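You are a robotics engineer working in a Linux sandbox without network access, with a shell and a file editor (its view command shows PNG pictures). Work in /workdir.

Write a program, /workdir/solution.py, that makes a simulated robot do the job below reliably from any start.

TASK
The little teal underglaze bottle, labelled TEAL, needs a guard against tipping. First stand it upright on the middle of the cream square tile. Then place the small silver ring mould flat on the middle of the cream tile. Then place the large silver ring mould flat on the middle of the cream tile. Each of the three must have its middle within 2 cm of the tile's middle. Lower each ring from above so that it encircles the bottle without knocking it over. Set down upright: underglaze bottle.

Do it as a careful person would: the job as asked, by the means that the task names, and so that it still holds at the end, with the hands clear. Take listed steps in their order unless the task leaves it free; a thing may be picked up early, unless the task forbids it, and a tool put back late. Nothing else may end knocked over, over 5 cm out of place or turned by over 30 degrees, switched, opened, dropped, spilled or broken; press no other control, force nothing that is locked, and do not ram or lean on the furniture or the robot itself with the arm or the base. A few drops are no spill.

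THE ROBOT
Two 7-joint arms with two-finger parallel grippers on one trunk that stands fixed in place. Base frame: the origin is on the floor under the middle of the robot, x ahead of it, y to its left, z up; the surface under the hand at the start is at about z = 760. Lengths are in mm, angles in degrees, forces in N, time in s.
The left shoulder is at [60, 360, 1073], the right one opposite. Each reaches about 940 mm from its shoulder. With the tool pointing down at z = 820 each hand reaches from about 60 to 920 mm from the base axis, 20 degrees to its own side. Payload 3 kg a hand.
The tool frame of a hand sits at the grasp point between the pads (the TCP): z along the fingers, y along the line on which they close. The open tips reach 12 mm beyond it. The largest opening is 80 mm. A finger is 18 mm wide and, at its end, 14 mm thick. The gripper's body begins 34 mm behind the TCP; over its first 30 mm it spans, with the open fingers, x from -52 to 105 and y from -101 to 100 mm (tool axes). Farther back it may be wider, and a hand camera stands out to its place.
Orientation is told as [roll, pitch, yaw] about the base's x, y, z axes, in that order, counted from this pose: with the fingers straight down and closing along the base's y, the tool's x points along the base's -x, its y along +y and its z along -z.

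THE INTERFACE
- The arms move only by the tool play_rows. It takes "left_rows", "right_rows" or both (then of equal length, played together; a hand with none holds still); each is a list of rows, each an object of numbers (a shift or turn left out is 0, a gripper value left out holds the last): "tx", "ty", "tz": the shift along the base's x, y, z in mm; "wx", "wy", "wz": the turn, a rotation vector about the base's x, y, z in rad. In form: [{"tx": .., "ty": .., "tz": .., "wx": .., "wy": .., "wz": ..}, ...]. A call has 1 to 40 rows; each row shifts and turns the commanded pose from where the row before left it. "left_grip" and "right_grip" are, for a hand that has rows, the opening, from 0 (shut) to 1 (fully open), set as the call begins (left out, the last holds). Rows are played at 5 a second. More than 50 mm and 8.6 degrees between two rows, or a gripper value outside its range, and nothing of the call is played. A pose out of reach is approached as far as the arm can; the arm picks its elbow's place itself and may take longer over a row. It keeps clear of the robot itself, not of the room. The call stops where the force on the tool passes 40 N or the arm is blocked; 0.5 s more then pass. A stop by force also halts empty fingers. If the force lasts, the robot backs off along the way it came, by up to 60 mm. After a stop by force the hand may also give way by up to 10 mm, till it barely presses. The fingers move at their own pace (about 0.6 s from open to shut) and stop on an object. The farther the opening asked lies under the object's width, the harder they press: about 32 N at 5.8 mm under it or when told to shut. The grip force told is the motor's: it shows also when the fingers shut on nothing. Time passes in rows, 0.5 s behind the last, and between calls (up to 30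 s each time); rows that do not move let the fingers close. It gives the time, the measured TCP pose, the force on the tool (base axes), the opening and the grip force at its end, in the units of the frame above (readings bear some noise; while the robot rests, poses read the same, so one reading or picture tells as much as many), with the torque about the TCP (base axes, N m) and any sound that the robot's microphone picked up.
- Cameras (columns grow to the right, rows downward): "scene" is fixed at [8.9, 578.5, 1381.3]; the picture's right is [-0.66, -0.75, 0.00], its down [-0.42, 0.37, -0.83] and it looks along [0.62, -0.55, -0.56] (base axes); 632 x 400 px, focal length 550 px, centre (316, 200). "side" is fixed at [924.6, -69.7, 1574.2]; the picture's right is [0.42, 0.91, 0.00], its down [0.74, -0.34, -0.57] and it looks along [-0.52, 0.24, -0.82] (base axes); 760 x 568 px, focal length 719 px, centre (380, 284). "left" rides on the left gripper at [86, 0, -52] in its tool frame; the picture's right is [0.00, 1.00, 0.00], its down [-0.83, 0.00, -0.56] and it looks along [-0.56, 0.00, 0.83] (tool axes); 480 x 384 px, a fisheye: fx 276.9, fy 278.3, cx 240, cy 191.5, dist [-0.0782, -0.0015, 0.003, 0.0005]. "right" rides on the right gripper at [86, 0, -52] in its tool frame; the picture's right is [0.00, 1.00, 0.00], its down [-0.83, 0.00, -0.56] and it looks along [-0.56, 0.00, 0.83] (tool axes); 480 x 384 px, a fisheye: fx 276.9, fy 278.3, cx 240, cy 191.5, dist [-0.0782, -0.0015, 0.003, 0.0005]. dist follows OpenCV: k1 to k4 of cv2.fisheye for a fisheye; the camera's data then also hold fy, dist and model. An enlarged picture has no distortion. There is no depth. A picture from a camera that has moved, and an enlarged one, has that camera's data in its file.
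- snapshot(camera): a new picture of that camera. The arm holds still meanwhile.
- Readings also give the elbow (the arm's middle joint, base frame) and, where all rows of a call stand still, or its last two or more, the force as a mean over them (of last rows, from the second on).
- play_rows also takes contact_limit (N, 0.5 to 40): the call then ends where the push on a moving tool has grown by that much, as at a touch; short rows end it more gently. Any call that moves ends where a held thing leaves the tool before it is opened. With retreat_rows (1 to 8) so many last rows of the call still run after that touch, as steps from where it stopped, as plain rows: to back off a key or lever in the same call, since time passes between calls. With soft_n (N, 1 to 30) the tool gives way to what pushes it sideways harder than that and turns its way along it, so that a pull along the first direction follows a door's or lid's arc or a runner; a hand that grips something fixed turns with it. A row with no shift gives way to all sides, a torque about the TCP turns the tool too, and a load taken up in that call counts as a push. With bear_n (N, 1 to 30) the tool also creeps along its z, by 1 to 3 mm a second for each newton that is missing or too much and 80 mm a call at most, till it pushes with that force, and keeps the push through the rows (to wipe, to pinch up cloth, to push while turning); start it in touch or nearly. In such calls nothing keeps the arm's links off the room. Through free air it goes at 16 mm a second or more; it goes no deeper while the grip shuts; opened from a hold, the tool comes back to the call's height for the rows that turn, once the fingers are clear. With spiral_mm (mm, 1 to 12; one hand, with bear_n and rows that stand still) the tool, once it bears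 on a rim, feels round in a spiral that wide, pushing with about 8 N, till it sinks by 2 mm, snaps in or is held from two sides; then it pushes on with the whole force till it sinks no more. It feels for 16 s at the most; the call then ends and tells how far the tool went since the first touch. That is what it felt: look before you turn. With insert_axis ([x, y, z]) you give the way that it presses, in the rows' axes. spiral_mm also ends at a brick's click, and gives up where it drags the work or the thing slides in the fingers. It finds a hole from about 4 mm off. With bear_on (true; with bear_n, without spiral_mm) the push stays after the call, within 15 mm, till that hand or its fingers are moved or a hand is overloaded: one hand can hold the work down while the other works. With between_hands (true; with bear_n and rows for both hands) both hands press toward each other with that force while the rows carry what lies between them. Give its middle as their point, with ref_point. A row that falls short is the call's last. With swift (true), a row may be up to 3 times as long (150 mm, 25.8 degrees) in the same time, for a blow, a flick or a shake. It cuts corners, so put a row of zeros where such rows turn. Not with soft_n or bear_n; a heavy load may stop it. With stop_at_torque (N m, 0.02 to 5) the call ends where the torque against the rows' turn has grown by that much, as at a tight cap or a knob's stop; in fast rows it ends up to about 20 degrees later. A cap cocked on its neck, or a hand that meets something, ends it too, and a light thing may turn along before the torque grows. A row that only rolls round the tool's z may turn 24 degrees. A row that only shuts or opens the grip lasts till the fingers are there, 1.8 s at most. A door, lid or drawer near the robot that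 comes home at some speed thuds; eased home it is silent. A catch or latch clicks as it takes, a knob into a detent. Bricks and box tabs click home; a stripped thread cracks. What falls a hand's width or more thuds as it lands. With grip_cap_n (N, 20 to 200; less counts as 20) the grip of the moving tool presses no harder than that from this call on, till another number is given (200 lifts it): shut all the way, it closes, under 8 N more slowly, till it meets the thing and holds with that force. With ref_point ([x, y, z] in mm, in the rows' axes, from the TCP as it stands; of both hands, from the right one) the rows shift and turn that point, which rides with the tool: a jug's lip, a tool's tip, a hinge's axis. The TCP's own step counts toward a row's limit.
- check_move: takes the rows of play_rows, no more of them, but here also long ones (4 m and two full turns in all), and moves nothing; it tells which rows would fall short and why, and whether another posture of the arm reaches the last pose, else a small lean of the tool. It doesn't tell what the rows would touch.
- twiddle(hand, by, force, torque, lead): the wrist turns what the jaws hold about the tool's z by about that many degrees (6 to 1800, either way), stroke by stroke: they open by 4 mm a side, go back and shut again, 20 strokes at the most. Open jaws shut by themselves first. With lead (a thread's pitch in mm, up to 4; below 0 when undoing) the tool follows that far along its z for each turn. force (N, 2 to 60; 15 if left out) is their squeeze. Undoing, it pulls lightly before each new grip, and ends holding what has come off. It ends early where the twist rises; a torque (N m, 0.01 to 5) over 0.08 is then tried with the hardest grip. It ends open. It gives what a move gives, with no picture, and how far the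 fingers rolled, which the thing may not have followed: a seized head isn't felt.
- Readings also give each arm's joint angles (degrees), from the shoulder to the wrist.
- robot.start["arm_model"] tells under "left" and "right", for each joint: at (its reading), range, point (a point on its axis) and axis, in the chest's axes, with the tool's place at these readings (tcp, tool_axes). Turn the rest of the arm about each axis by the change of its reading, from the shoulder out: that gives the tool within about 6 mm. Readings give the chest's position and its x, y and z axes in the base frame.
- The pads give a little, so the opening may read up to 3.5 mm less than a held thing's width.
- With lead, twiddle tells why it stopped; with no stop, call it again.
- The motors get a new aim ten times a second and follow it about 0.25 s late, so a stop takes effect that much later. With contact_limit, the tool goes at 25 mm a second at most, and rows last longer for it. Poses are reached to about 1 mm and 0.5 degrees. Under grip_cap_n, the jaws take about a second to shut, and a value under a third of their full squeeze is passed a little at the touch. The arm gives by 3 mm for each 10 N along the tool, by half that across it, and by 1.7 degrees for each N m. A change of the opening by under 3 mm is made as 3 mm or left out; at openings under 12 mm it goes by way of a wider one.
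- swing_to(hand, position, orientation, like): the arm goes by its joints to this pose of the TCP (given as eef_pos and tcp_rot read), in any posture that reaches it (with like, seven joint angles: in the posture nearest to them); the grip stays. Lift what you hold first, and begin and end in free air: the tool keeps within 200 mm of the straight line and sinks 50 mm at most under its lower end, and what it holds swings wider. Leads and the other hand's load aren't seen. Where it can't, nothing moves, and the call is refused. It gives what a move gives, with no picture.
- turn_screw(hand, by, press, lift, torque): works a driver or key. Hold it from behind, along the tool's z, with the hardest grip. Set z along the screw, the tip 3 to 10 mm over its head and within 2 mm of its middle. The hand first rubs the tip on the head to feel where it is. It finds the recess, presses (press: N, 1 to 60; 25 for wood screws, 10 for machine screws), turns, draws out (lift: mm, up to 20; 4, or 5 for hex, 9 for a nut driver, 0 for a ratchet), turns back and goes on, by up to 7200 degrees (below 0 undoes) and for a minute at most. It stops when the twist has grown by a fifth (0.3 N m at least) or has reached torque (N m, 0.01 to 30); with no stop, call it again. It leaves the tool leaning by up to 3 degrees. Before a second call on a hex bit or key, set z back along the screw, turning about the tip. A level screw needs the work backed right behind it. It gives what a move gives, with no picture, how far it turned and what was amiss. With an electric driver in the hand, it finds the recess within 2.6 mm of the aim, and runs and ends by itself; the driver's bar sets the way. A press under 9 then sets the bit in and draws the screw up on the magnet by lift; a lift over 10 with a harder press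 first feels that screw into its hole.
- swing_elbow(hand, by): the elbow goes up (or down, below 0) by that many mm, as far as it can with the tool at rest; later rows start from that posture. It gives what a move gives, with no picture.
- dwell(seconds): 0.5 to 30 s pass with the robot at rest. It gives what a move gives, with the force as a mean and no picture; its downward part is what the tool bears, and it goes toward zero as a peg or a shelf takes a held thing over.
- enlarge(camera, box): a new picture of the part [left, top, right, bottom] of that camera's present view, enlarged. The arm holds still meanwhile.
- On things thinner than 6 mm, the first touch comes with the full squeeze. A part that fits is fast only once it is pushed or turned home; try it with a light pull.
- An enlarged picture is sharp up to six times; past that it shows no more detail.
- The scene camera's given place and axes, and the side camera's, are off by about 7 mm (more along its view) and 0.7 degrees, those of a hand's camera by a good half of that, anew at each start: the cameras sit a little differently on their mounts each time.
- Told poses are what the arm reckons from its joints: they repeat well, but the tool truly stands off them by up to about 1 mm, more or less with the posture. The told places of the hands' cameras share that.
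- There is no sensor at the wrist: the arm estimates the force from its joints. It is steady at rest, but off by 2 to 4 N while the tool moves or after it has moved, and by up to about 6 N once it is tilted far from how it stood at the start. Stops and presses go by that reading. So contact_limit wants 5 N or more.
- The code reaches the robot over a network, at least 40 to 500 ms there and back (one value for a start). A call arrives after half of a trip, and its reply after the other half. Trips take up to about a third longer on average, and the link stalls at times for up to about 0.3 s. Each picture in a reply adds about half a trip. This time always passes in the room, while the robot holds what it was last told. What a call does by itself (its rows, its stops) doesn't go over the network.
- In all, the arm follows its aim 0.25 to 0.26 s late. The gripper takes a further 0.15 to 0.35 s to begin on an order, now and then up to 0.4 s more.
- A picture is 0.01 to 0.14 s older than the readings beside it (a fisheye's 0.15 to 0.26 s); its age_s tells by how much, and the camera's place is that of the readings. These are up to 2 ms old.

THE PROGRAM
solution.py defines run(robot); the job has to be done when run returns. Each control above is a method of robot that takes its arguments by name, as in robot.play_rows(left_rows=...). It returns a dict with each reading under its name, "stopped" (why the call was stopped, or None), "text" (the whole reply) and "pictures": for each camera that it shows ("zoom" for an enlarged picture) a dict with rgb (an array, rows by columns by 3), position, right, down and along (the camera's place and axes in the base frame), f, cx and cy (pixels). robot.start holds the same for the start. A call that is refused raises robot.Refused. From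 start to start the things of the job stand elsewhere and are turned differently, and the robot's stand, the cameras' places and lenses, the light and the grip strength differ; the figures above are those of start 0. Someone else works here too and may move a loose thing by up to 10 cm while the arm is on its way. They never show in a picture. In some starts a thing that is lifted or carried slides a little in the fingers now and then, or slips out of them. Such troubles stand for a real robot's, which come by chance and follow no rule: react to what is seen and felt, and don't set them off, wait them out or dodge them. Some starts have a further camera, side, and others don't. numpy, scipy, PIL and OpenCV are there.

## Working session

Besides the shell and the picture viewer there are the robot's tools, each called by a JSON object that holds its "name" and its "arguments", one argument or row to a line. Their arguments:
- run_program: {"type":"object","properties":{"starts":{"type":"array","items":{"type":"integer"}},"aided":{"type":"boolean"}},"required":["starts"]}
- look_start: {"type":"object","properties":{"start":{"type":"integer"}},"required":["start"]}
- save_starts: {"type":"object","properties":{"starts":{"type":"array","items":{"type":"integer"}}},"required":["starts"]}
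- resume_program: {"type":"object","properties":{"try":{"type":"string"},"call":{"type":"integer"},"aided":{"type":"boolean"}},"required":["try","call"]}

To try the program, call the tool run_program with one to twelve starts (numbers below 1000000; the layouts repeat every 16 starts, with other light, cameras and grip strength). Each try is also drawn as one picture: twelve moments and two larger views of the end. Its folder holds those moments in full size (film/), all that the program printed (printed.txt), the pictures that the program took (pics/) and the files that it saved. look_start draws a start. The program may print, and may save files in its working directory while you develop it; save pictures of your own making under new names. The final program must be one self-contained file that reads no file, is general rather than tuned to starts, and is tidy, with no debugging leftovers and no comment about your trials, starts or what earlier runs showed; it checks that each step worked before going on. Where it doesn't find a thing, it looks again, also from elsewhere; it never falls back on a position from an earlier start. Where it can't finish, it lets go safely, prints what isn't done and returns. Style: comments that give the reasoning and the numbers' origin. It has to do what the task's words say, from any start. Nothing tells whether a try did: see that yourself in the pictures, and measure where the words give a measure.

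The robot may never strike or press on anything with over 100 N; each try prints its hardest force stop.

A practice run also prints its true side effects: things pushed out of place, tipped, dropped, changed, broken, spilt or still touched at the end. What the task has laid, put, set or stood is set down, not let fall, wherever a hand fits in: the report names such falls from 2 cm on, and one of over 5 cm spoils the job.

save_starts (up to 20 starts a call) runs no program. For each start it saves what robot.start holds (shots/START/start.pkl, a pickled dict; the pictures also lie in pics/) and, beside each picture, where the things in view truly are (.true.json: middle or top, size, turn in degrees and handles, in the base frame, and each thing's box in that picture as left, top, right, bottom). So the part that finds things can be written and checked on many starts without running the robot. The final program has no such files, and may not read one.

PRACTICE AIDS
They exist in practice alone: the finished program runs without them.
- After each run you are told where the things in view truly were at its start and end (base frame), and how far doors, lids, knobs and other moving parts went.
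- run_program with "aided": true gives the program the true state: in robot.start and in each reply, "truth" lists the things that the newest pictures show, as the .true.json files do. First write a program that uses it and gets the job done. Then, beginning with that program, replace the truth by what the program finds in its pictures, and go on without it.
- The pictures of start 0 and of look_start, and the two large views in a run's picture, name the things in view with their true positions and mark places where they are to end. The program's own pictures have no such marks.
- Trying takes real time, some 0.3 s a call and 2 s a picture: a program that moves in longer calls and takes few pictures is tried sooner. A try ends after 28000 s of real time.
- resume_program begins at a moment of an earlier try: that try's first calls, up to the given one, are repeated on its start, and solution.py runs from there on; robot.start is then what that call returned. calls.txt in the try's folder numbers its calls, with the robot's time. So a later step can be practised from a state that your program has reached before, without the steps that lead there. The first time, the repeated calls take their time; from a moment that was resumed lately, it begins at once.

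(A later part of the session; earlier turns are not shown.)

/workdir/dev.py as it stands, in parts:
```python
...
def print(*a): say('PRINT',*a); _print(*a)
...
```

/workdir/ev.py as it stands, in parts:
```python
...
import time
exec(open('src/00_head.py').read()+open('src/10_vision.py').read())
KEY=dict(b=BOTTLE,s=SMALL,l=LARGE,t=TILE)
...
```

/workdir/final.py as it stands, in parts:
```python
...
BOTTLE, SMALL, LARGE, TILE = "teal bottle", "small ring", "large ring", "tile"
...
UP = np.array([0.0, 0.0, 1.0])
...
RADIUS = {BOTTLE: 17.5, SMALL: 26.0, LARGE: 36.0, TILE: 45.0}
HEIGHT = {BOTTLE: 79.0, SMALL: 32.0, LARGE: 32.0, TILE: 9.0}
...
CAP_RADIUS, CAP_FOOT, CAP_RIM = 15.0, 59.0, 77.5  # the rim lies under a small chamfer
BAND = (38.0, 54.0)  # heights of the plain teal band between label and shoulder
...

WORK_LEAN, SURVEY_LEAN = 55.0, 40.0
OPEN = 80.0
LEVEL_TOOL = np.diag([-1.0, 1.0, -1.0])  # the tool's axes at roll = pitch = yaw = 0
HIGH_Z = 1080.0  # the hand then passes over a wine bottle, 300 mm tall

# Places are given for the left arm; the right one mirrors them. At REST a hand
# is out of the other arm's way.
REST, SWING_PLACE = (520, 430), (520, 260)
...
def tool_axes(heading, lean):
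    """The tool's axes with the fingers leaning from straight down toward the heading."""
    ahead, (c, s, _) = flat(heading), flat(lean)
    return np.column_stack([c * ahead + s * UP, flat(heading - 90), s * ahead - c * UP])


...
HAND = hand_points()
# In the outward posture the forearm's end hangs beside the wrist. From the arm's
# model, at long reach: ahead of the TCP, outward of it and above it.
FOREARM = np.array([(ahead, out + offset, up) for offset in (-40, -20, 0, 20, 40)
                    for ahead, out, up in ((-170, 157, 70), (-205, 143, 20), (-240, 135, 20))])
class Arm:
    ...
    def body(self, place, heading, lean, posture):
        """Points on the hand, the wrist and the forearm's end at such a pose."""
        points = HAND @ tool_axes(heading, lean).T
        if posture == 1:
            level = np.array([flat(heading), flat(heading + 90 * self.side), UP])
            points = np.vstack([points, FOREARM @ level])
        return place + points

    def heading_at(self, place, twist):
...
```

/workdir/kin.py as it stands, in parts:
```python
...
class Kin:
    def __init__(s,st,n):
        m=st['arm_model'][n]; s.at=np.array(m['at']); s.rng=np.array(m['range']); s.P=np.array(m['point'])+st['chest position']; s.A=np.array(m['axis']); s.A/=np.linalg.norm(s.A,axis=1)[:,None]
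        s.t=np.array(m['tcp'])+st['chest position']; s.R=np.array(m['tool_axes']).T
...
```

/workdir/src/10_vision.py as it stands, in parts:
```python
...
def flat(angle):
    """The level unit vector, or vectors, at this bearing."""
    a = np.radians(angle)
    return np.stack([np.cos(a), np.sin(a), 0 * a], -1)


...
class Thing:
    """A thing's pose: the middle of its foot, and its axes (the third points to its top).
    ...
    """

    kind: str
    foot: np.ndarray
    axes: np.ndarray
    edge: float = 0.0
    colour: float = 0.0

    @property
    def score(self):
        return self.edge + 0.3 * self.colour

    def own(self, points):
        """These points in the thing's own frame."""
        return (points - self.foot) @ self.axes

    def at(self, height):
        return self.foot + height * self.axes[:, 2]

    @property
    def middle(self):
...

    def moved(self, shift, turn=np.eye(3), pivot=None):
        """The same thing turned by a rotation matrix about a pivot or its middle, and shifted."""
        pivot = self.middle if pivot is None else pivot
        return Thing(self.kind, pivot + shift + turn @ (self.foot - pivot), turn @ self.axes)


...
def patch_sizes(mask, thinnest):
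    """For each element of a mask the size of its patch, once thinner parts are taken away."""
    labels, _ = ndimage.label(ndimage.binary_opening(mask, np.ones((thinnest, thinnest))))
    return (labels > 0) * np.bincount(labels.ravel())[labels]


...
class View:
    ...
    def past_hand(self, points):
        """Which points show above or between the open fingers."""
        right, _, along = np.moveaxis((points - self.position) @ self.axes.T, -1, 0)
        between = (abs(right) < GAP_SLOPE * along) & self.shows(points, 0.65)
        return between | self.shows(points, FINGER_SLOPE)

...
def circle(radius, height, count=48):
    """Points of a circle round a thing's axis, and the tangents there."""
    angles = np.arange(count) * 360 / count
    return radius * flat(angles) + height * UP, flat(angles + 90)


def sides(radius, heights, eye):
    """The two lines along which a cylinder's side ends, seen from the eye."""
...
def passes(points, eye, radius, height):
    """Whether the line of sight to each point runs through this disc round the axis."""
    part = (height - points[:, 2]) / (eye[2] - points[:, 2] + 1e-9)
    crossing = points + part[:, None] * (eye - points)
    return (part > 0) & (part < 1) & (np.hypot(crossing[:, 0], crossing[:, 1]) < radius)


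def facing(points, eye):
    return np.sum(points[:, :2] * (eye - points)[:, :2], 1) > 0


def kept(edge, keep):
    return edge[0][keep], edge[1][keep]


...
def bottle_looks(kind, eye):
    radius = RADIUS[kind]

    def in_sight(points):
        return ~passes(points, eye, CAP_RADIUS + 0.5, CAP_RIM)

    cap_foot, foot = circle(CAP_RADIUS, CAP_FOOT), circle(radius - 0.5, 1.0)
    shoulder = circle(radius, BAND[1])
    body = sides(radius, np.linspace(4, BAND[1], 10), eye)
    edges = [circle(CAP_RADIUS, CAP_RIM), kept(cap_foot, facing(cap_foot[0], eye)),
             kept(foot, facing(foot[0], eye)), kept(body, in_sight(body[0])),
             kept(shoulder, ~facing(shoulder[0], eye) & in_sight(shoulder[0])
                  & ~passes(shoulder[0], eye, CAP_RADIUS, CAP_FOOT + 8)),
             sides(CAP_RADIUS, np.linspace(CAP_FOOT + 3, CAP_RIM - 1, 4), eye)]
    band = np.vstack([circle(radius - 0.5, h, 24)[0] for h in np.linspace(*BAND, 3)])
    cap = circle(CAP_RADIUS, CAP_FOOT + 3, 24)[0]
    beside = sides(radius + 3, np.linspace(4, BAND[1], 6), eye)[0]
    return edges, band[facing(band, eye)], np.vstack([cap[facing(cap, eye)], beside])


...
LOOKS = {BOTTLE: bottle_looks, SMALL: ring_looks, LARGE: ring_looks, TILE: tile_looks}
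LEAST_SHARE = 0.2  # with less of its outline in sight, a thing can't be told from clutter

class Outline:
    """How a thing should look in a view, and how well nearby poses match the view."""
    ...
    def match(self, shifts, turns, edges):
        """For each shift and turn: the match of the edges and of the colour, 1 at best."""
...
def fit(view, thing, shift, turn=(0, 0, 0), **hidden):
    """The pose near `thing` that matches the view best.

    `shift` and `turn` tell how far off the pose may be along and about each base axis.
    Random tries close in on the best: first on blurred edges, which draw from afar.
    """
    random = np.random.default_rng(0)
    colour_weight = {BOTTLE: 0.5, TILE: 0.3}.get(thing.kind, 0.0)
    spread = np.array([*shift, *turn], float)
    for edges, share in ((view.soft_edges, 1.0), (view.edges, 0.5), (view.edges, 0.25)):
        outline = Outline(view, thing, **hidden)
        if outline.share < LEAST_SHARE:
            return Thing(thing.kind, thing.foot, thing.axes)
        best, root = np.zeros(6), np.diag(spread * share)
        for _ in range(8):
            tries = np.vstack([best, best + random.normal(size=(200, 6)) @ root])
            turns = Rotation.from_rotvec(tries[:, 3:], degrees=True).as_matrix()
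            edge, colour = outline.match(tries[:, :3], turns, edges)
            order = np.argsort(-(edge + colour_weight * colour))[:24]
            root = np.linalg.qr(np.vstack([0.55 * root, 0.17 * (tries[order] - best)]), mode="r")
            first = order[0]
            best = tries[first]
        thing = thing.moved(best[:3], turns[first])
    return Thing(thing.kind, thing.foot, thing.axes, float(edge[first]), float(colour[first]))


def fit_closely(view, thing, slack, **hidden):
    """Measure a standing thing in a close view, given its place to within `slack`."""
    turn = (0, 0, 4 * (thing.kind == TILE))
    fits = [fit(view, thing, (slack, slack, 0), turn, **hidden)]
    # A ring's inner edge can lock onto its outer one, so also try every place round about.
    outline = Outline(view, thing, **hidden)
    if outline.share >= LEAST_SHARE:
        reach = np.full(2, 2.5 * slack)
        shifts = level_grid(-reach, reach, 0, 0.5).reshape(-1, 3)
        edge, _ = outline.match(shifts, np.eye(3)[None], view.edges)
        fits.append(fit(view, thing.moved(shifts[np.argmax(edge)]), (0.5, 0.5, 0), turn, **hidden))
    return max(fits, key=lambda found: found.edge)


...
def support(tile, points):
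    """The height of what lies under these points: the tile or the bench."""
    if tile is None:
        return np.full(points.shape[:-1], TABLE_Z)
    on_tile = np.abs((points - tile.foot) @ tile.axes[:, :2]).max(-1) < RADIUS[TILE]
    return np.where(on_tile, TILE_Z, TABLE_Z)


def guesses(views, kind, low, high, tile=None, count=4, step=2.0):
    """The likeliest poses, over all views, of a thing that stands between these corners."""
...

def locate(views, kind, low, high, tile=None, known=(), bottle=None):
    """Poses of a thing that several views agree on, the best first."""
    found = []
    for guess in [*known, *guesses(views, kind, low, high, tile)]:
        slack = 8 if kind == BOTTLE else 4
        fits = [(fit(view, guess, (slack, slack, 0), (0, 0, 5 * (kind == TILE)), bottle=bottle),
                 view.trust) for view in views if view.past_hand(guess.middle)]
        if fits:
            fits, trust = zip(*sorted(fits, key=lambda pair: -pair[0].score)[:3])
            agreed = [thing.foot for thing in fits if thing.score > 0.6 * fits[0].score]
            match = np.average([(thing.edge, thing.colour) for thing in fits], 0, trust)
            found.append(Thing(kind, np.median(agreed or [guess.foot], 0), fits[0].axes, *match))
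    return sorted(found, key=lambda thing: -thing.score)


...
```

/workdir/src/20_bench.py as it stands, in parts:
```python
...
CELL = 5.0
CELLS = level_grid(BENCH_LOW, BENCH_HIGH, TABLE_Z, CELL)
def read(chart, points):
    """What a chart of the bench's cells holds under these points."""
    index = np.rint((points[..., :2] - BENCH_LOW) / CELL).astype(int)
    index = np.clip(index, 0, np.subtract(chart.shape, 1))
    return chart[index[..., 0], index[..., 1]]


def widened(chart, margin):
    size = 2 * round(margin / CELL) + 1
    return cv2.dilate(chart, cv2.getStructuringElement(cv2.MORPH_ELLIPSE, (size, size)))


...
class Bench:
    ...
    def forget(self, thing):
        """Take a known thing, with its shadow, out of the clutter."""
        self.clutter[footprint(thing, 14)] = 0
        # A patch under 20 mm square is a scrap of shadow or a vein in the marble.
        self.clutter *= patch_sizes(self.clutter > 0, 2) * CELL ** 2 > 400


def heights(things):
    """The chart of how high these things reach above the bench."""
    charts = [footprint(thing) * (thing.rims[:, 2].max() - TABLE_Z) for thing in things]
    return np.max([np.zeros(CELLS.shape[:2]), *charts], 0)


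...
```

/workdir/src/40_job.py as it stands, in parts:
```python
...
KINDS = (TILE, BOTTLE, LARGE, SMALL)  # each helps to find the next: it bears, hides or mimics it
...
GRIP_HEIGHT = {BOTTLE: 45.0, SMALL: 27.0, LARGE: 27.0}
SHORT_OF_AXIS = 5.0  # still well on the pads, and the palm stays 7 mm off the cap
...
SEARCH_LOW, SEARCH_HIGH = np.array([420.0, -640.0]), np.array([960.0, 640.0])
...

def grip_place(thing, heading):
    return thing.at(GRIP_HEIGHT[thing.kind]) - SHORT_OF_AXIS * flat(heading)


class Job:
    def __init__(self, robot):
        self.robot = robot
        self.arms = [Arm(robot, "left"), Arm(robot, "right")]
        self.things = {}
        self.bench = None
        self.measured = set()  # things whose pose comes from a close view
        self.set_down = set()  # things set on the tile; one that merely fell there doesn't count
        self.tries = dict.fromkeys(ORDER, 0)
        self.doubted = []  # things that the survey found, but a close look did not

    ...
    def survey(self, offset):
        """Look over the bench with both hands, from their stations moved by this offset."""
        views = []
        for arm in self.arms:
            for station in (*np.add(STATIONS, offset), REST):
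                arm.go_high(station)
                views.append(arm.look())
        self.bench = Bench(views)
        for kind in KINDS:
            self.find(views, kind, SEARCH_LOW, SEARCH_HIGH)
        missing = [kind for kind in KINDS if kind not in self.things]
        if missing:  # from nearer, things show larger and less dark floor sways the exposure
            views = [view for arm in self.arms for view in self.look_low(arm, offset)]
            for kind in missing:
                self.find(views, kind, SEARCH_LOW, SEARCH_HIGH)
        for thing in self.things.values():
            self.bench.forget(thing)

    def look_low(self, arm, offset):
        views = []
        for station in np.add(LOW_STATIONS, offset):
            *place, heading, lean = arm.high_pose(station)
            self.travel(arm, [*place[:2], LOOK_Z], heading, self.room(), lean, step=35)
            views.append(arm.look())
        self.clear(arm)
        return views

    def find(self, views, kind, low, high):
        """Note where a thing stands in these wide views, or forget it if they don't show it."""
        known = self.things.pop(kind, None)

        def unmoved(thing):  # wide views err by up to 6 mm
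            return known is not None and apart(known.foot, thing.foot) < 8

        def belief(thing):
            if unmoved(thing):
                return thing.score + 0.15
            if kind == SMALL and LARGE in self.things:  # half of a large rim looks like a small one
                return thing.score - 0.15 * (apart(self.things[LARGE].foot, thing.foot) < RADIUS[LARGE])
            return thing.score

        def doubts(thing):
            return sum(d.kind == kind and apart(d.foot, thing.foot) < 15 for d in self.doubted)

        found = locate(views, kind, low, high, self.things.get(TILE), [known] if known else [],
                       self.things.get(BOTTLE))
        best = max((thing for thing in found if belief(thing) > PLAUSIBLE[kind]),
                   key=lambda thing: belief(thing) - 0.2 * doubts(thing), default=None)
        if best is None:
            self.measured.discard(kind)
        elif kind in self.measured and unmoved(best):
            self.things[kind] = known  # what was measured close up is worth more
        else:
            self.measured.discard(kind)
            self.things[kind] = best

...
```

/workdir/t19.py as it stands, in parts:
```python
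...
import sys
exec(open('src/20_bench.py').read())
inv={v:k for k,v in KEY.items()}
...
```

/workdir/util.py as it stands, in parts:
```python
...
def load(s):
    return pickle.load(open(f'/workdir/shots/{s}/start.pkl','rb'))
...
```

{"name": "run_program", "arguments": {
  "starts": [56,51,44,58,59,60,61,62,63],
  "aided": true
}}

```text
start 56: the program ran to its end; ended at 334 s after 151 calls; force stops 0; side effects: none; picture: runs/016_start56/film.png
truly, at the start (base frame, mm): underglaze bottle middle [650.0, 70.0, 798.0], turned 180.0 degrees; bisque tile face top [572.0, -257.0, 769.0], turned -71.0 degrees; small ring mould middle [555.0, -103.0, 776.0], turned -101.0 degrees; bisque tile middle [572.0, -257.0, 764.0], turned -67.0 degrees; large ring mould middle [553.0, 129.0, 776.0], turned 155.0 degrees; calliper wing nut middle [555.0, -420.0, 774.0], turned to 0.0 degrees (shut 0.0, open 180.0); calliper leg middle [629.0, -397.0, 766.0], turned to 0.0 degrees (shut 0.0, open 60.0); wooden callipers middle [643.0, -438.0, 769.0], turned -180.0 degrees; bottle cap middle [650.0, 70.0, 829.0], turned 180.0 degrees; wine glass middle [820.0, -510.0, 857.0], turned -180.0 degrees; rubber stamp middle [610.0, -600.0, 795.0], turned -90.0 degrees; stirring stick middle [879.0, 220.0, 853.0], turned -177.0 degrees; glaze brush middle [871.0, 230.0, 854.0], turned -174.0 degrees; glaze jar lid middle [880.0, 370.0, 844.0], turned -90.0 degrees; brush beaker middle [900.0, 230.0, 808.0], turned -180.0 degrees; lid middle [950.0, -410.0, 1047.0], turned -100.0 degrees
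truly, at the end (base frame, mm): underglaze bottle middle [573.0, -255.0, 807.0], turned 136.0 degrees; bisque tile face top [572.0, -257.0, 769.0], turned -71.0 degrees; small ring mould middle [572.0, -255.0, 785.0], turned -117.0 degrees; bisque tile middle [572.0, -257.0, 764.0], turned -67.0 degrees; large ring mould middle [573.0, -254.0, 785.0], turned 122.0 degrees; bottle cap middle [573.0, -255.0, 838.0], turned 136.0 degrees; calliper wing nut middle [555.0, -420.0, 774.0], turned to 0.0 degrees (shut 0.0, open 180.0); calliper leg middle [629.0, -397.0, 766.0], turned to 0.0 degrees (shut 0.0, open 60.0); wooden callipers middle [643.0, -438.0, 769.0], turned -180.0 degrees; rubber stamp middle [610.0, -600.0, 795.0], turned -90.0 degrees; wine glass middle [820.0, -510.0, 857.0], turned -180.0 degrees; lid middle [950.0, -410.0, 1047.0], turned -100.0 degrees; glaze jar lid middle [880.0, 370.0, 844.0], turned -90.0 degrees; ink pad lid middle [595.0, -730.0, 777.0], turned to -0.0 degrees (shut 0.0, open 150.0); ink pad middle [600.0, -730.0, 767.0], turned -180.0 degrees
truly, parts that move: calliper wing nut turns from 0 (shut) to 180 (open) degrees: 0 at the start, 0 to 0 on the way, 0 at the end; calliper leg turns from 0 (shut) to 60 (open) degrees: 0 at the start, 0 to 0 on the way, 0 at the end; ink pad lid turns from 0 (shut) to 150 (open) degrees: -0 at the start, -0 to -0 on the way, -0 at the end; banding wheel top turns from 0 (shut) to 360 (open) degrees: 0 at the start, 0 to 0 on the way, 0 at the end
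Done: the bottle stands on the tile inside both rings.

start 51: the program ran to its end; ended at 283 s after 150 calls; force stops 0; side effects: none; picture: runs/016_start51/film.png
truly, at the start (base frame, mm): underglaze bottle middle [600.0, 70.0, 798.0], turned 180.0 degrees; bisque tile face top [596.0, -62.0, 769.0], turned 133.0 degrees; small ring mould middle [622.0, -303.0, 776.0], turned -73.0 degrees; bisque tile middle [596.0, -62.0, 764.0], turned 137.0 degrees; large ring mould middle [626.0, 287.0, 776.0], turned -100.0 degrees; stirring stick middle [829.0, 220.0, 853.0], turned -177.0 degrees; glaze brush middle [821.0, 230.0, 854.0], turned -174.0 degrees; glaze jar lid middle [830.0, 370.0, 844.0], turned -90.0 degrees; bottle cap middle [600.0, 70.0, 829.0], turned 180.0 degrees; glaze jar middle [830.0, 370.0, 804.0], turned -90.0 degrees; brush beaker middle [850.0, 230.0, 808.0], turned -180.0 degrees; calliper leg middle [579.0, -397.0, 766.0], turned to 0.0 degrees (shut 0.0, open 60.0); calliper wing nut middle [505.0, -420.0, 774.0], turned to 0.0 degrees (shut 0.0, open 180.0); wooden callipers middle [593.0, -438.0, 769.0], turned -180.0 degrees; banding wheel top middle [860.0, 10.0, 817.0], turned to 0.0 degrees (shut 0.0, open 360.0); round paintbrush middle [965.0, 466.0, 827.0], turned 175.0 degrees
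truly, at the end (base frame, mm): underglaze bottle middle [598.0, -60.0, 807.0], turned 170.0 degrees; bisque tile face top [596.0, -62.0, 769.0], turned 133.0 degrees; small ring mould middle [598.0, -60.0, 785.0], turned -35.0 degrees; bisque tile middle [596.0, -62.0, 764.0], turned 137.0 degrees; large ring mould middle [599.0, -60.0, 785.0], turned -131.0 degrees; calliper wing nut middle [505.0, -420.0, 774.0], turned to 0.0 degrees (shut 0.0, open 180.0); calliper leg middle [579.0, -397.0, 766.0], turned to 0.0 degrees (shut 0.0, open 60.0); wooden callipers middle [593.0, -438.0, 769.0], turned -180.0 degrees; wine glass middle [770.0, -510.0, 857.0], turned -180.0 degrees; rubber stamp middle [560.0, -600.0, 795.0], turned -90.0 degrees; lid middle [900.0, -410.0, 1047.0], turned -100.0 degrees; glaze jar lid middle [830.0, 370.0, 844.0], turned -90.0 degrees; glaze jar middle [830.0, 370.0, 804.0], turned -90.0 degrees; ink pad lid middle [545.0, -730.0, 777.0], turned to -0.0 degrees (shut 0.0, open 150.0); white wine bottle middle [900.0, -410.0, 908.0], turned -100.0 degrees; ink pad middle [550.0, -730.0, 767.0], turned -180.0 degrees
truly, parts that move: calliper leg turns from 0 (shut) to 60 (open) degrees: 0 at the start, 0 to 0 on the way, 0 at the end; calliper wing nut turns from 0 (shut) to 180 (open) degrees: 0 at the start, 0 to 0 on the way, 0 at the end; banding wheel top turns from 0 (shut) to 360 (open) degrees: 0 at the start, 0 to 0 on the way, 0 at the end; ink pad lid turns from 0 (shut) to 150 (open) degrees: -0 at the start, -0 to -0 on the way, -0 at the end
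Done: the bottle stands on the tile inside both rings.

start 44: the program ran to its end; ended at 364 s after 184 calls; force stops 0; side effects: none; picture: runs/016_start44/film.png
truly, at the start (base frame, mm): underglaze bottle middle [650.0, 20.0, 798.0], turned 180.0 degrees; bisque tile face top [773.0, -194.0, 769.0], turned -12.0 degrees; small ring mould middle [706.0, -326.0, 776.0], turned -63.0 degrees; bisque tile middle [773.0, -194.0, 764.0], turned -8.0 degrees; large ring mould middle [604.0, 319.0, 776.0], turned -114.0 degrees; bottle cap middle [650.0, 20.0, 829.0], turned 180.0 degrees; calliper leg middle [629.0, -447.0, 766.0], turned to 0.0 degrees (shut 0.0, open 60.0); calliper wing nut middle [555.0, -470.0, 774.0], turned to 0.0 degrees (shut 0.0, open 180.0); wooden callipers middle [643.0, -488.0, 769.0], turned 180.0 degrees; stirring stick middle [879.0, 170.0, 853.0], turned -177.0 degrees; glaze brush middle [871.0, 180.0, 854.0], turned -174.0 degrees; glaze jar lid middle [880.0, 320.0, 844.0], turned -90.0 degrees; glaze jar middle [880.0, 320.0, 804.0], turned -90.0 degrees; brush beaker middle [900.0, 180.0, 808.0], turned 180.0 degrees; wine glass middle [820.0, -560.0, 857.0], turned 180.0 degrees; unfired clay bowl middle [920.0, -250.0, 787.0], turned 180.0 degrees
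truly, at the end (base frame, mm): underglaze bottle middle [772.0, -195.0, 807.0], turned 160.0 degrees; bisque tile face top [773.0, -194.0, 769.0], turned -12.0 degrees; small ring mould middle [771.0, -194.0, 785.0], turned -53.0 degrees; bisque tile middle [773.0, -194.0, 764.0], turned -8.0 degrees; large ring mould middle [772.0, -195.0, 785.0], turned -153.0 degrees; calliper wing nut middle [555.0, -470.0, 774.0], turned to 0.0 degrees (shut 0.0, open 180.0); calliper leg middle [629.0, -447.0, 766.0], turned to 0.0 degrees (shut 0.0, open 60.0); wooden callipers middle [643.0, -488.0, 769.0], turned 180.0 degrees; rubber stamp middle [610.0, -650.0, 795.0], turned -90.0 degrees; wine glass middle [820.0, -560.0, 857.0], turned 180.0 degrees; bottle cap middle [772.0, -195.0, 838.0], turned 160.0 degrees; lid middle [950.0, -460.0, 1047.0], turned -100.0 degrees; glaze jar lid middle [880.0, 320.0, 844.0], turned -90.0 degrees
truly, parts that move: calliper leg turns from 0 (shut) to 60 (open) degrees: 0 at the start, 0 to 0 on the way, 0 at the end; calliper wing nut turns from 0 (shut) to 180 (open) degrees: 0 at the start, 0 to 0 on the way, 0 at the end; banding wheel top turns from 0 (shut) to 360 (open) degrees: 0 at the start, 0 to 0 on the way, 0 at the end
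Looking again: the left arm stopped: stopped in row 12 (left hand): the held thing left the tool; the commanded pose is now the measured one.
Done: the bottle stands on the tile inside both rings.

start 58: the program ran to its end; ended at 289 s after 150 calls; force stops 0; side effects: none; picture: runs/016_start58/film.png
truly, at the start (base frame, mm): underglaze bottle middle [700.0, 70.0, 798.0], turned 180.0 degrees; bisque tile face top [712.0, -93.0, 769.0], turned -112.0 degrees; small ring mould middle [699.0, -337.0, 776.0], turned -128.0 degrees; bisque tile middle [712.0, -93.0, 764.0], turned -108.0 degrees; large ring mould middle [625.0, 377.0, 776.0], turned -38.0 degrees; calliper wing nut middle [605.0, -420.0, 774.0], turned to 0.0 degrees (shut 0.0, open 180.0); calliper leg middle [679.0, -397.0, 766.0], turned to 0.0 degrees (shut 0.0, open 60.0); wooden callipers middle [693.0, -438.0, 769.0], turned 180.0 degrees; bottle cap middle [700.0, 70.0, 829.0], turned 180.0 degrees; rubber stamp middle [660.0, -600.0, 795.0], turned -90.0 degrees
truly, at the end (base frame, mm): underglaze bottle middle [713.0, -92.0, 807.0], turned 169.0 degrees; bisque tile face top [712.0, -93.0, 769.0], turned -112.0 degrees; small ring mould middle [712.0, -91.0, 785.0], turned -63.0 degrees; bisque tile middle [712.0, -93.0, 764.0], turned -108.0 degrees; large ring mould middle [713.0, -92.0, 785.0], turned -74.0 degrees; calliper wing nut middle [605.0, -420.0, 774.0], turned to 0.0 degrees (shut 0.0, open 180.0); calliper leg middle [679.0, -397.0, 766.0], turned to 0.0 degrees (shut 0.0, open 60.0); wooden callipers middle [693.0, -438.0, 769.0], turned 180.0 degrees; rubber stamp middle [660.0, -600.0, 795.0], turned -90.0 degrees; wine glass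 middle [870.0, -510.0, 857.0], turned 180.0 degrees; ink pad lid middle [645.0, -730.0, 777.0], turned to -0.0 degrees (shut 0.0, open 150.0)
truly, parts that move: calliper wing nut turns from 0 (shut) to 180 (open) degrees: 0 at the start, 0 to 0 on the way, 0 at the end; calliper leg turns from 0 (shut) to 60 (open) degrees: 0 at the start, 0 to 0 on the way, 0 at the end; ink pad lid turns from 0 (shut) to 150 (open) degrees: -0 at the start, -0 to -0 on the way, -0 at the end; banding wheel top turns from 0 (shut) to 360 (open) degrees: 0 at the start, 0 to 0 on the way, 0 at the end
Done: the bottle stands on the tile inside both rings.

start 59: the program ran to its end; ended at 333 s after 149 calls; force stops 0; side effects: none; picture: runs/016_start59/film.png
truly, at the start (base frame, mm): underglaze bottle middle [600.0, 70.0, 798.0], turned 180.0 degrees; bisque tile face top [506.0, -151.0, 769.0], turned -7.0 degrees; small ring mould middle [706.0, -185.0, 776.0], turned -163.0 degrees; bisque tile middle [506.0, -151.0, 764.0], turned -3.0 degrees; large ring mould middle [715.0, 41.0, 776.0], turned -129.0 degrees; bottle cap middle [600.0, 70.0, 829.0], turned 180.0 degrees; calliper leg middle [579.0, -397.0, 766.0], turned to 0.0 degrees (shut 0.0, open 60.0); calliper wing nut middle [505.0, -420.0, 774.0], turned to 0.0 degrees (shut 0.0, open 180.0); wooden callipers middle [593.0, -438.0, 769.0], turned 180.0 degrees; stirring stick middle [829.0, 220.0, 853.0], turned -177.0 degrees; glaze brush middle [821.0, 230.0, 854.0], turned -174.0 degrees; wine glass middle [770.0, -510.0, 857.0], turned 180.0 degrees; brush beaker middle [850.0, 230.0, 808.0], turned 180.0 degrees; glaze jar lid middle [830.0, 370.0, 844.0], turned -90.0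 degrees; banding wheel top middle [860.0, 10.0, 817.0], turned to 0.0 degrees (shut 0.0, open 360.0); rubber stamp middle [560.0, -600.0, 795.0], turned -90.0 degrees
truly, at the end (base frame, mm): underglaze bottle middle [505.0, -153.0, 807.0], turned 159.0 degrees; bisque tile face top [506.0, -151.0, 769.0], turned -7.0 degrees; small ring mould middle [506.0, -154.0, 785.0], turned -158.0 degrees; bisque tile middle [506.0, -151.0, 764.0], turned -3.0 degrees; large ring mould middle [506.0, -153.0, 785.0], turned -152.0 degrees; calliper wing nut middle [505.0, -420.0, 774.0], turned to 0.0 degrees (shut 0.0, open 180.0); calliper leg middle [579.0, -397.0, 766.0], turned to 0.0 degrees (shut 0.0, open 60.0); wooden callipers middle [593.0, -438.0, 769.0], turned 180.0 degrees; wine glass middle [770.0, -510.0, 857.0], turned 180.0 degrees; rubber stamp middle [560.0, -600.0, 795.0], turned -90.0 degrees; bottle cap middle [505.0, -153.0, 838.0], turned 159.0 degrees; lid middle [900.0, -410.0, 1047.0], turned -100.0 degrees; glaze jar lid middle [830.0, 370.0, 844.0], turned -90.0 degrees; glaze jar middle [830.0, 370.0, 804.0], turned -90.0 degrees; ink pad lid middle [545.0, -730.0, 777.0], turned to -0.0 degrees (shut 0.0, open 150.0); white wine bottle middle [900.0, -410.0, 908.0], turned -100.0 degrees
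truly, parts that move: calliper leg turns from 0 (shut) to 60 (open) degrees: 0 at the start, 0 to 0 on the way, 0 at the end; calliper wing nut turns from 0 (shut) to 180 (open) degrees: 0 at the start, 0 to 0 on the way, 0 at the end; banding wheel top turns from 0 (shut) to 360 (open) degrees: 0 at the start, 0 to 0 on the way, 0 at the end; ink pad lid turns from 0 (shut) to 150 (open) degrees: -0 at the start, -0 to -0 on the way, -0 at the end
Done: the bottle stands on the tile inside both rings.

start 60: the program ran to its end; ended at 355 s after 183 calls; force stops 0; side effects: none; picture: runs/016_start60/film.png
truly, at the start (base frame, mm): underglaze bottle middle [650.0, 20.0, 798.0], turned 180.0 degrees; bisque tile face top [773.0, -194.0, 769.0], turned -12.0 degrees; small ring mould middle [706.0, -326.0, 776.0], turned -63.0 degrees; bisque tile middle [773.0, -194.0, 764.0], turned -8.0 degrees; large ring mould middle [604.0, 319.0, 776.0], turned -114.0 degrees; bottle cap middle [650.0, 20.0, 829.0], turned 180.0 degrees; calliper wing nut middle [555.0, -470.0, 774.0], turned to 0.0 degrees (shut 0.0, open 180.0); calliper leg middle [629.0, -447.0, 766.0], turned to 0.0 degrees (shut 0.0, open 60.0); wooden callipers middle [643.0, -488.0, 769.0], turned 180.0 degrees; stirring stick middle [879.0, 170.0, 853.0], turned -177.0 degrees; wine glass middle [820.0, -560.0, 857.0], turned 180.0 degrees; glaze brush middle [871.0, 180.0, 854.0], turned -174.0 degrees; rubber stamp middle [610.0, -650.0, 795.0], turned -90.0 degrees; brush beaker middle [900.0, 180.0, 808.0], turned 180.0 degrees; glaze jar lid middle [880.0, 320.0, 844.0], turned -90.0 degrees; unfired clay bowl middle [920.0, -250.0, 787.0], turned 180.0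 degrees
truly, at the end (base frame, mm): underglaze bottle middle [772.0, -195.0, 807.0], turned 160.0 degrees; bisque tile face top [773.0, -194.0, 769.0], turned -12.0 degrees; small ring mould middle [773.0, -195.0, 785.0], turned -68.0 degrees; bisque tile middle [773.0, -194.0, 764.0], turned -8.0 degrees; large ring mould middle [772.0, -195.0, 785.0], turned -158.0 degrees; calliper wing nut middle [555.0, -470.0, 774.0], turned to 0.0 degrees (shut 0.0, open 180.0); calliper leg middle [629.0, -447.0, 766.0], turned to 0.0 degrees (shut 0.0, open 60.0); wooden callipers middle [643.0, -488.0, 769.0], turned 180.0 degrees; rubber stamp middle [610.0, -650.0, 795.0], turned -90.0 degrees; wine glass middle [820.0, -560.0, 857.0], turned 180.0 degrees; bottle cap middle [772.0, -195.0, 838.0], turned 160.0 degrees; lid middle [950.0, -460.0, 1047.0], turned -100.0 degrees; glaze jar lid middle [880.0, 320.0, 844.0], turned -90.0 degrees
truly, parts that move: calliper wing nut turns from 0 (shut) to 180 (open) degrees: 0 at the start, 0 to 0 on the way, 0 at the end; calliper leg turns from 0 (shut) to 60 (open) degrees: 0 at the start, 0 to 0 on the way, 0 at the end; banding wheel top turns from 0 (shut) to 360 (open) degrees: 0 at the start, 0 to 0 on the way, 0 at the end
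Done: the bottle stands on the tile inside both rings.

start 61: the program ran to its end; ended at 289 s after 149 calls; force stops 0; side effects: none; picture: runs/016_start61/film.png
truly, at the start (base frame, mm): underglaze bottle middle [650.0, 20.0, 798.0], turned 180.0 degrees; bisque tile face top [575.0, -154.0, 769.0], turned 117.0 degrees; small ring mould middle [745.0, -168.0, 776.0], turned 101.0 degrees; bisque tile middle [575.0, -154.0, 764.0], turned 121.0 degrees; large ring mould middle [771.0, 84.0, 776.0], turned -94.0 degrees; bottle cap middle [650.0, 20.0, 829.0], turned 180.0 degrees; calliper leg middle [629.0, -447.0, 766.0], turned to 0.0 degrees (shut 0.0, open 60.0); calliper wing nut middle [555.0, -470.0, 774.0], turned to 0.0 degrees (shut 0.0, open 180.0); stirring stick middle [879.0, 170.0, 853.0], turned -177.0 degrees; glaze brush middle [871.0, 180.0, 854.0], turned -174.0 degrees; glaze jar lid middle [880.0, 320.0, 844.0], turned -90.0 degrees; wooden callipers middle [643.0, -488.0, 769.0], turned 180.0 degrees; lid middle [950.0, -460.0, 1047.0], turned -100.0 degrees; glaze jar middle [880.0, 320.0, 804.0], turned -90.0 degrees; wine glass middle [820.0, -560.0, 857.0], turned 180.0 degrees; brush beaker middle [900.0, 180.0, 808.0], turned 180.0 degrees
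truly, at the end (base frame, mm): underglaze bottle middle [579.0, -155.0, 807.0], turned 164.0 degrees; bisque tile face top [575.0, -154.0, 769.0], turned 117.0 degrees; small ring mould middle [577.0, -156.0, 785.0], turned 117.0 degrees; bisque tile middle [575.0, -154.0, 764.0], turned 121.0 degrees; large ring mould middle [579.0, -156.0, 785.0], turned -115.0 degrees; calliper wing nut middle [555.0, -470.0, 774.0], turned to 0.0 degrees (shut 0.0, open 180.0); calliper leg middle [629.0, -447.0, 766.0], turned to 0.0 degrees (shut 0.0, open 60.0); wooden callipers middle [643.0, -488.0, 769.0], turned 180.0 degrees; bottle cap middle [579.0, -155.0, 838.0], turned 164.0 degrees; rubber stamp middle [610.0, -650.0, 795.0], turned -90.0 degrees; wine glass middle [820.0, -560.0, 857.0], turned 180.0 degrees; lid middle [950.0, -460.0, 1047.0], turned -100.0 degrees; glaze jar lid middle [880.0, 320.0, 844.0], turned -90.0 degrees
truly, parts that move: calliper leg turns from 0 (shut) to 60 (open) degrees: 0 at the start, 0 to 0 on the way, 0 at the end; calliper wing nut turns from 0 (shut) to 180 (open) degrees: 0 at the start, 0 to 0 on the way, 0 at the end; banding wheel top turns from 0 (shut) to 360 (open) degrees: 0 at the start, 0 to 0 on the way, 0 at the end
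Done: the bottle stands on the tile inside both rings.

start 62: the program ran to its end; ended at 299 s after 150 calls; force stops 0; side effects: none; picture: runs/016_start62/film.png
truly, at the start (base frame, mm): underglaze bottle middle [700.0, 70.0, 798.0], turned 180.0 degrees; bisque tile face top [725.0, -173.0, 769.0], turned -6.0 degrees; small ring mould middle [601.0, -227.0, 776.0], turned 180.0 degrees; bisque tile middle [725.0, -173.0, 764.0], turned -2.0 degrees; large ring mould middle [835.0, 149.0, 776.0], turned 30.0 degrees; bottle cap middle [700.0, 70.0, 829.0], turned 180.0 degrees; calliper wing nut middle [605.0, -420.0, 774.0], turned to 0.0 degrees (shut 0.0, open 180.0); calliper leg middle [679.0, -397.0, 766.0], turned to 0.0 degrees (shut 0.0, open 60.0); wooden callipers middle [693.0, -438.0, 769.0], turned -180.0 degrees; rubber stamp middle [660.0, -600.0, 795.0], turned -90.0 degrees; wine glass middle [870.0, -510.0, 857.0], turned -180.0 degrees
truly, at the end (base frame, mm): underglaze bottle middle [725.0, -172.0, 807.0], turned 162.0 degrees; bisque tile face top [725.0, -173.0, 769.0], turned -6.0 degrees; small ring mould middle [725.0, -172.0, 785.0], turned -179.0 degrees; bisque tile middle [725.0, -173.0, 764.0], turned -2.0 degrees; large ring mould middle [725.0, -172.0, 785.0], turned 1.0 degrees; calliper wing nut middle [605.0, -420.0, 774.0], turned to 0.0 degrees (shut 0.0, open 180.0); calliper leg middle [679.0, -397.0, 766.0], turned to 0.0 degrees (shut 0.0, open 60.0); wooden callipers middle [693.0, -438.0, 769.0], turned -180.0 degrees; rubber stamp middle [660.0, -600.0, 795.0], turned -90.0 degrees; bottle cap middle [725.0, -172.0, 838.0], turned 162.0 degrees; wine glass middle [870.0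, -510.0, 857.0], turned -180.0 degrees; ink pad lid middle [645.0, -730.0, 777.0], turned to -0.0 degrees (shut 0.0, open 150.0)
truly, parts that move: calliper wing nut turns from 0 (shut) to 180 (open) degrees: 0 at the start, 0 to 0 on the way, 0 at the end; calliper leg turns from 0 (shut) to 60 (open) degrees: 0 at the start, 0 to 0 on the way, 0 at the end; ink pad lid turns from 0 (shut) to 150 (open) degrees: -0 at the start, -0 to -0 on the way, -0 at the end; banding wheel top turns from 0 (shut) to 360 (open) degrees: 0 at the start, 0 to 0 on the way, 0 at the end
Done: the bottle stands on the tile inside both rings.

start 63: the program ran to its end; ended at 313 s after 149 calls; force stops 0; side effects: none; picture: runs/016_start63/film.png
truly, at the start (base frame, mm): underglaze bottle middle [650.0, 20.0, 798.0], turned 180.0 degrees; bisque tile face top [561.0, -192.0, 769.0], turned -25.0 degrees; small ring mould middle [600.0, -398.0, 776.0], turned 11.0 degrees; bisque tile middle [561.0, -192.0, 764.0], turned -21.0 degrees; large ring mould middle [707.0, -100.0, 776.0], turned -73.0 degrees; bottle cap middle [650.0, 20.0, 829.0], turned 180.0 degrees; calliper wing nut middle [555.0, -470.0, 774.0], turned to 0.0 degrees (shut 0.0, open 180.0); stirring stick middle [879.0, 170.0, 853.0], turned -177.0 degrees; calliper leg middle [629.0, -447.0, 766.0], turned to 0.0 degrees (shut 0.0, open 60.0); glaze brush middle [871.0, 180.0, 854.0], turned -174.0 degrees; wooden callipers middle [643.0, -488.0, 769.0], turned -180.0 degrees; banding wheel top middle [910.0, -40.0, 817.0], turned to 0.0 degrees (shut 0.0, open 360.0); brush beaker middle [900.0, 180.0, 808.0], turned -180.0 degrees
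truly, at the end (base frame, mm): underglaze bottle middle [561.0, -190.0, 807.0], turned 162.0 degrees; bisque tile face top [561.0, -192.0, 769.0], turned -25.0 degrees; small ring mould middle [560.0, -190.0, 785.0], turned 58.0 degrees; bisque tile middle [561.0, -192.0, 764.0], turned -21.0 degrees; large ring mould middle [561.0, -190.0, 785.0], turned -50.0 degrees; calliper wing nut middle [555.0, -470.0, 774.0], turned to 0.0 degrees (shut 0.0, open 180.0); calliper leg middle [629.0, -447.0, 766.0], turned to 0.0 degrees (shut 0.0, open 60.0); bottle cap middle [561.0, -190.0, 838.0], turned 162.0 degrees; wooden callipers middle [643.0, -488.0, 769.0], turned -180.0 degrees; rubber stamp middle [610.0, -650.0, 795.0], turned -90.0 degrees; wine glass middle [820.0, -560.0, 857.0], turned -180.0 degrees; lid middle [950.0, -460.0, 1047.0], turned -100.0 degrees; glaze jar lid middle [880.0, 320.0, 844.0], turned -90.0 degrees
truly, parts that move: calliper wing nut turns from 0 (shut) to 180 (open) degrees: 0 at the start, 0 to 0 on the way, 0 at the end; calliper leg turns from 0 (shut) to 60 (open) degrees: 0 at the start, 0 to 0 on the way, 0 at the end; banding wheel top turns from 0 (shut) to 360 (open) degrees: 0 at the start, 0 to 0 on the way, 0 at the end; ink pad lid turns from 0 (shut) to 150 (open) degrees: -0 at the start, -0 to -0 on the way, -0 at the end
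Done: the bottle stands on the tile inside both rings.
```

```bash
cd /workdir && python3 summ.py 016 8 | cut -c1-150 | grep -v '^$'; grep carry runs/016*/full.txt | sed 's/runs.016_//; s/.full.txt://' | awk '{print $1,$3,$5,$7}' | head -34
```

```text
== runs/016_start44 4 moves PRINT Done: the 
move large ring left 1 36 6 cost 0.1 l[670,-50,760]d[66,-369,0] 0.00/0.0
   stop: row 12 (left hand): the held thing left the tool; the commanded pose i
PRINT Looking again: the left arm stopped: stopped in row 12 (left hand): the held thing left the tool; the commanded pose is now the measured one.
== runs/016_start51 3 moves PRINT Done: the 
== runs/016_start56 3 moves PRINT Done: the 
== runs/016_start58 3 moves PRINT Done: the 
== runs/016_start59 3 moves PRINT Done: the 
== runs/016_start60 4 moves PRINT Done: the 
move large ring left 1 36 6 cost 0.1 l[670,-50,760]d[66,-369,0] 0.00/0.0
== runs/016_start61 3 moves PRINT Done: the 
== runs/016_start62 3 moves PRINT Done: the 
== runs/016_start63 3 moves PRINT Done: the 
start44 [19,19,19,19,19,19,19,19,28,28,28,28,28,28] 28 0
start44 [43,43,43,43,43,79,93,93,93,107,107,107,107,107,107,107] 107 30
start44 [18,18,18,18,18,18,18,18,18,18,18,18,18,18] 18 0
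start44 [18,18,18,18,18,18,18,18,18,18,27,106,106] 106 0
start51 [19,19,19,28,28,28,28,28,28,28,28,28,28,28,28] 28 0
start51 [18,18,18,18,18,18,18,43,43,43,93,93,106,106,106,106] 106 60
start51 [19,19,19,19,19,19,19,19,43,93,107,107,107] 107 -30
start56 [19,19,19,19,19,19,19,19,19,19,28,28,28] 28 90
start56 [18,18,18,18,18,18,43,93,93,93,105,105,105,105,105,106,106,106] 106 30
start56 [19,19,19,19,19,19,19,19,19,29,76,93,107,107] 107 90
start58 [18,18,18,18,18,18,18,27,27,27,27,27,27,27,27,27,27,27] 27 0
start58 [66,17,17,17,45,57,67,76,86,105,105,105,105] 105 0
start58 [18,17,17,17,17,17,17,17,17,43,93,105,105] 105 0
start59 [20,20,20,20,20,20,20,20,29,29,29,29,29] 29 60
start59 [26,26,26,26,45,45,57,57,67,67,76,76,76,80,105,105,105,105,105,105] 105 -60
start59 [18,17,17,17,17,17,45,45,57,87,95,105,105,105,105,105] 105 30
start60 [19,19,19,19,19,19,19,19,28,28,28,28,28,28] 28 0
start60 [28,28,18,18,27,78,93,93,106,106,106,106,106,106,106] 106 30
start60 [18,17,17,17,17,17,17,17,17,17,17,17,17,17] 18 0
start60 [19,19,19,19,19,19,27,27,28,28,59,107,107,107,107,107,107,107,107,107] 107 -30
start61 [19,19,19,19,19,19,19,19,19,19,19,19,28,28,28,28,28,28,28,28,28] 28 60
start61 [45,45,57,57,67,67,67,76,76,79,95,106,106,106,106,106,106,106,106] 106 -30
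start61 [19,19,19,19,19,19,19,45,45,57,67,95,107,107,107,107,107] 107 30
start62 [18,18,18,18,18,18,18,18,27,27,27,27,27] 27 0
start62 [18,17,26,26,26,78,105,105,105,105,105,105,105] 105 0
start62 [18,18,18,18,18,18,18,18,18,79,106,106,106] 106 -90
start63 [19,19,19,19,19,19,19,19,28,28,28,28,28] 28 0
start63 [98,53,31,46,54,72,80,80,95,95,95,105,105,105,105,105] 105 -60
start63 [18,29,67,76,76,76,76,76,76,76,95,95,105,105,105,105,105,105,105,105,105] 105 30
```

```bash
cd /workdir && cp final.py final_v2.py && python3 - <<'E'
import pickle
m=pickle.load(open('shots/0/start.pkl','rb'))['arm_model']['left']
print([j['range'] for j in (m['joints'] if 'joints' in m else m)])
def rep(a,b):
    global s
    assert s.count(a)==1,a
    s=s.replace(a,b)
s=open('src/00_head.py').read()
rep('''    def moved(self, shift''','''    @property
    def fallen(self):
        return self.tilt > 60

    def moved(self, shift''')
s=s.rstrip('\n')+'''


def lying(kind, place, z, yaw):
    """A thing on its side, with its middle over this place and its top toward the bearing yaw."""
    middle = np.array([place[0], place[1], z + RADIUS[kind]])
    return Thing(kind, middle - HEIGHT[kind] / 2 * flat(yaw),
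                 np.column_stack([flat(yaw + 90), UP, flat(yaw)]))
'''
open('src/00_head.py','w').write(s)

s=open('src/10_vision.py').read()
rep('''    cap_foot, foot = circle(CAP_RADIUS, CAP_FOOT), circle(radius - 0.5, 1.0)
    shoulder = circle(radius, BAND[1])
    body = sides(radius, np.linspace(4, BAND[1], 10), eye)
    edges = [circle(CAP_RADIUS, CAP_RIM), kept(cap_foot, facing(cap_foot[0], eye)),
             kept(foot, facing(foot[0], eye)), kept(body, in_sight(body[0])),
             kept(shoulder, ~facing(shoulder[0], eye) & in_sight(shoulder[0])
                  & ~passes(shoulder[0], eye, CAP_RADIUS, CAP_FOOT + 8)),
''','''    rim, cap_foot = circle(CAP_RADIUS, CAP_RIM), circle(CAP_RADIUS, CAP_FOOT)
    shoulder, foot = circle(radius, BAND[1]), circle(radius - 0.5, 1.0)
    body = sides(radius, np.linspace(4, BAND[1], 10), eye)
    from_above = eye[2] - CAP_RIM > 0.5 * np.hypot(eye[0], eye[1])
    edges = [kept(rim, facing(rim[0], eye) | (eye[2] > CAP_RIM)),
             kept(cap_foot, facing(cap_foot[0], eye)),
             kept(foot, facing(foot[0], eye) | (eye[2] < 0)), kept(body, in_sight(body[0])),
             kept(shoulder, from_above & ~facing(shoulder[0], eye) & in_sight(shoulder[0])
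                  & ~passes(shoulder[0], eye, CAP_RADIUS, CAP_FOOT + 8)),
''')
rep('''def fit_closely(view, thing, slack, **hidden):
    """Measure a standing thing in a close view, given its place to within `slack`."""
    turn = (0, 0, 4 * (thing.kind == TILE))
''','''def yaw_slack(thing):
    """How far a thing at rest may be off in its turns; a round one that stands has none."""
    return 0, 0, 5 * (thing.kind == TILE or thing.fallen)


def fit_closely(view, thing, slack, **hidden):
    """Measure a thing at rest in a close view, given its place to within `slack`."""
    turn = yaw_slack(thing)
''')
rep('''def locate(views, kind, low, high, tile=None, known=(), bottle=None):
    """Poses of a thing that several views agree on, the best first."""
    found = []
    for guess in [*known, *guesses(views, kind, low, high, tile)]:
        slack = 8 if kind == BOTTLE else 4
        fits = [(fit(view, guess, (slack, slack, 0), (0, 0, 5 * (kind == TILE)), bottle=bottle),
''','''def fallen_guesses(views, kind, patches, tile=None):
    """The likeliest poses of a thing that lies on its side on one of these patches of points."""
    found = []
    for points in patches:
        place, options = points.mean(0), []
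        for yaw in range(0, 360, 10):
            thing = lying(kind, place, support(tile, place), yaw)
            outlines = [Outline(view, thing) for view in views if view.past_hand(thing.middle)]
            matches = [outline.match(points - place, np.eye(3)[None], outline.view.soft_edges)
                       for outline in outlines if outline.share >= LEAST_SHARE]
            if matches:
                edge, colour = np.mean(matches, 0)
                score = edge + COLOUR_WEIGHT[kind] * colour
                options.append((score.max(), yaw, points[np.argmax(score)]))
        found += [lying(kind, point, support(tile, point), yaw)
                  for _, yaw, point in sorted(options, key=lambda option: -option[0])[:3]]
    return found


def locate(views, guessed, bottle=None):
    """Each guessed pose, made to agree with the views and scored by the three best of them."""
    found = []
    for guess in guessed:
        slack = 8 if guess.kind == BOTTLE else 4
        fits = [(fit(view, guess, (slack, slack, 0), yaw_slack(guess), bottle=bottle),
''')
rep('''            found.append(Thing(kind, np.median(agreed or [guess.foot], 0), fits[0].axes, *match))
    return sorted(found, key=lambda thing: -thing.score)
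''','''            found.append(Thing(guess.kind, np.median(agreed or [guess.foot], 0), fits[0].axes, *match))
    return found
''')
rep('''    colour_weight = {BOTTLE: 0.5, TILE: 0.3}.get(thing.kind, 0.0)
''','')
rep("edge + colour_weight * colour","edge + COLOUR_WEIGHT[thing.kind] * colour")
rep('''LEAST_SHARE = 0.2''','''COLOUR_WEIGHT = {BOTTLE: 0.5, TILE: 0.3, SMALL: 0.0, LARGE: 0.0}  # a shadow is as grey as steel
LEAST_SHARE = 0.2''')
open('src/10_vision.py','w').write(s)

s=open('src/20_bench.py').read()
rep('''

def heights(things):''','''
    def patches_since(self, earlier):
        """The cells of each patch of clutter that an earlier chart didn't have."""
        new = (self.clutter > 0) & (widened(earlier.clutter, 5) == 0)
        labels, count = ndimage.label(patch_sizes(new, 3) * CELL ** 2 > 600)
        return [CELLS[labels == label] for label in range(1, count + 1)]


def heights(things):''')
open('src/20_bench.py','w').write(s)

s=open('src/30_arm.py').read()
rep('''# model, at long reach: ahead of the TCP, outward of it and above it.
''','''# model, at long reach and the working lean: ahead of the TCP, outward of it and above it.
''')
rep('''        points = HAND @ tool_axes(heading, lean).T
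        if posture == 1:
            level = np.array([flat(heading), flat(heading + 90 * self.side), UP])
            points = np.vstack([points, FOREARM @ level])
        return place + points
''','''        points = HAND
        if posture == 1:
            points = np.vstack([HAND, FOREARM * [1, self.side, 1] @ tool_axes(0, WORK_LEAN)])
        return place + points @ tool_axes(heading, lean).T
''')
rep('''WORK_LEAN, SURVEY_LEAN = 55.0, 40.0
''','''WORK_LEAN, SURVEY_LEAN = 55.0, 40.0
# Leaning further, a hand would meet the bench; leaning less, the bottle's cap.
LEAN_RANGE = (50.0, 61.0)
# A fallen thing is taken with the hand leaning backward, as far as its camera clears
# the bench. A quarter turn from there stands the thing up.
BACK_LEAN = -25.0
''')
open('src/30_arm.py','w').write(s)

s=open('src/40_job.py').read()
rep('''def grip_place(thing, heading):
    return thing.at(GRIP_HEIGHT[thing.kind]) - SHORT_OF_AXIS * flat(heading)
''','''def grip_place(thing, heading):
    """Where the TCP goes: a fallen thing is taken from above, a standing one from the side."""
    return thing.at(GRIP_HEIGHT[thing.kind]) + SHORT_OF_AXIS * (UP if thing.fallen else -flat(heading))
''')
rep('''        self.bench = None
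''','''        self.bench = self.first_bench = None
''')
a=s.index('        for kind in KINDS:\n            self.find(views'); b=s.index('    def look_low')
s=s[:a]+'''        for kind in KINDS:
            self.find(views, kind)
        missing = [kind for kind in KINDS if kind not in self.things]
        if missing:  # from nearer, things show larger and less dark floor sways the exposure
            views = [view for arm in self.arms for view in self.look_low(arm, offset)]
            for kind in missing:
                self.find(views, kind)
        for thing in self.things.values():
            self.bench.forget(thing)
        self.first_bench = self.first_bench or self.bench

'''+s[b:]
rep('''    def find(self, views, kind, low, high):
        """Note where a thing stands in these wide views, or forget it if they don't show it."""
        known = self.things.pop(kind, None)
''','''    def find(self, views, kind, low=SEARCH_LOW, high=SEARCH_HIGH):
        """Note where a thing is in these wide views, or forget it if they don't show it."""
        known, tile = self.things.pop(kind, None), self.things.get(TILE)
''')
rep('''        found = locate(views, kind, low, high, self.things.get(TILE), [known] if known else [],
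                       self.things.get(BOTTLE))
''','''        guessed = guesses(views, kind, low, high, tile) + ([known] if known else [])
        found = locate(views, guessed, self.things.get(BOTTLE))
        if kind != TILE and self.first_bench and not any(map(unmoved, found)):  # it may have fallen
            patches = self.bench.patches_since(self.first_bench, self.things.values())
            found += locate(views, fallen_guesses(views, kind, patches, tile), self.things.get(BOTTLE))
''')
open('src/40_job.py','w').write(s)
E
grep -n "patches_since" -A5 src/20_bench.py | head -8
```

```text
Traceback (most recent call last):
  File "<stdin>", line 3, in <module>
TypeError: string indices must be integers, not 'str'
```

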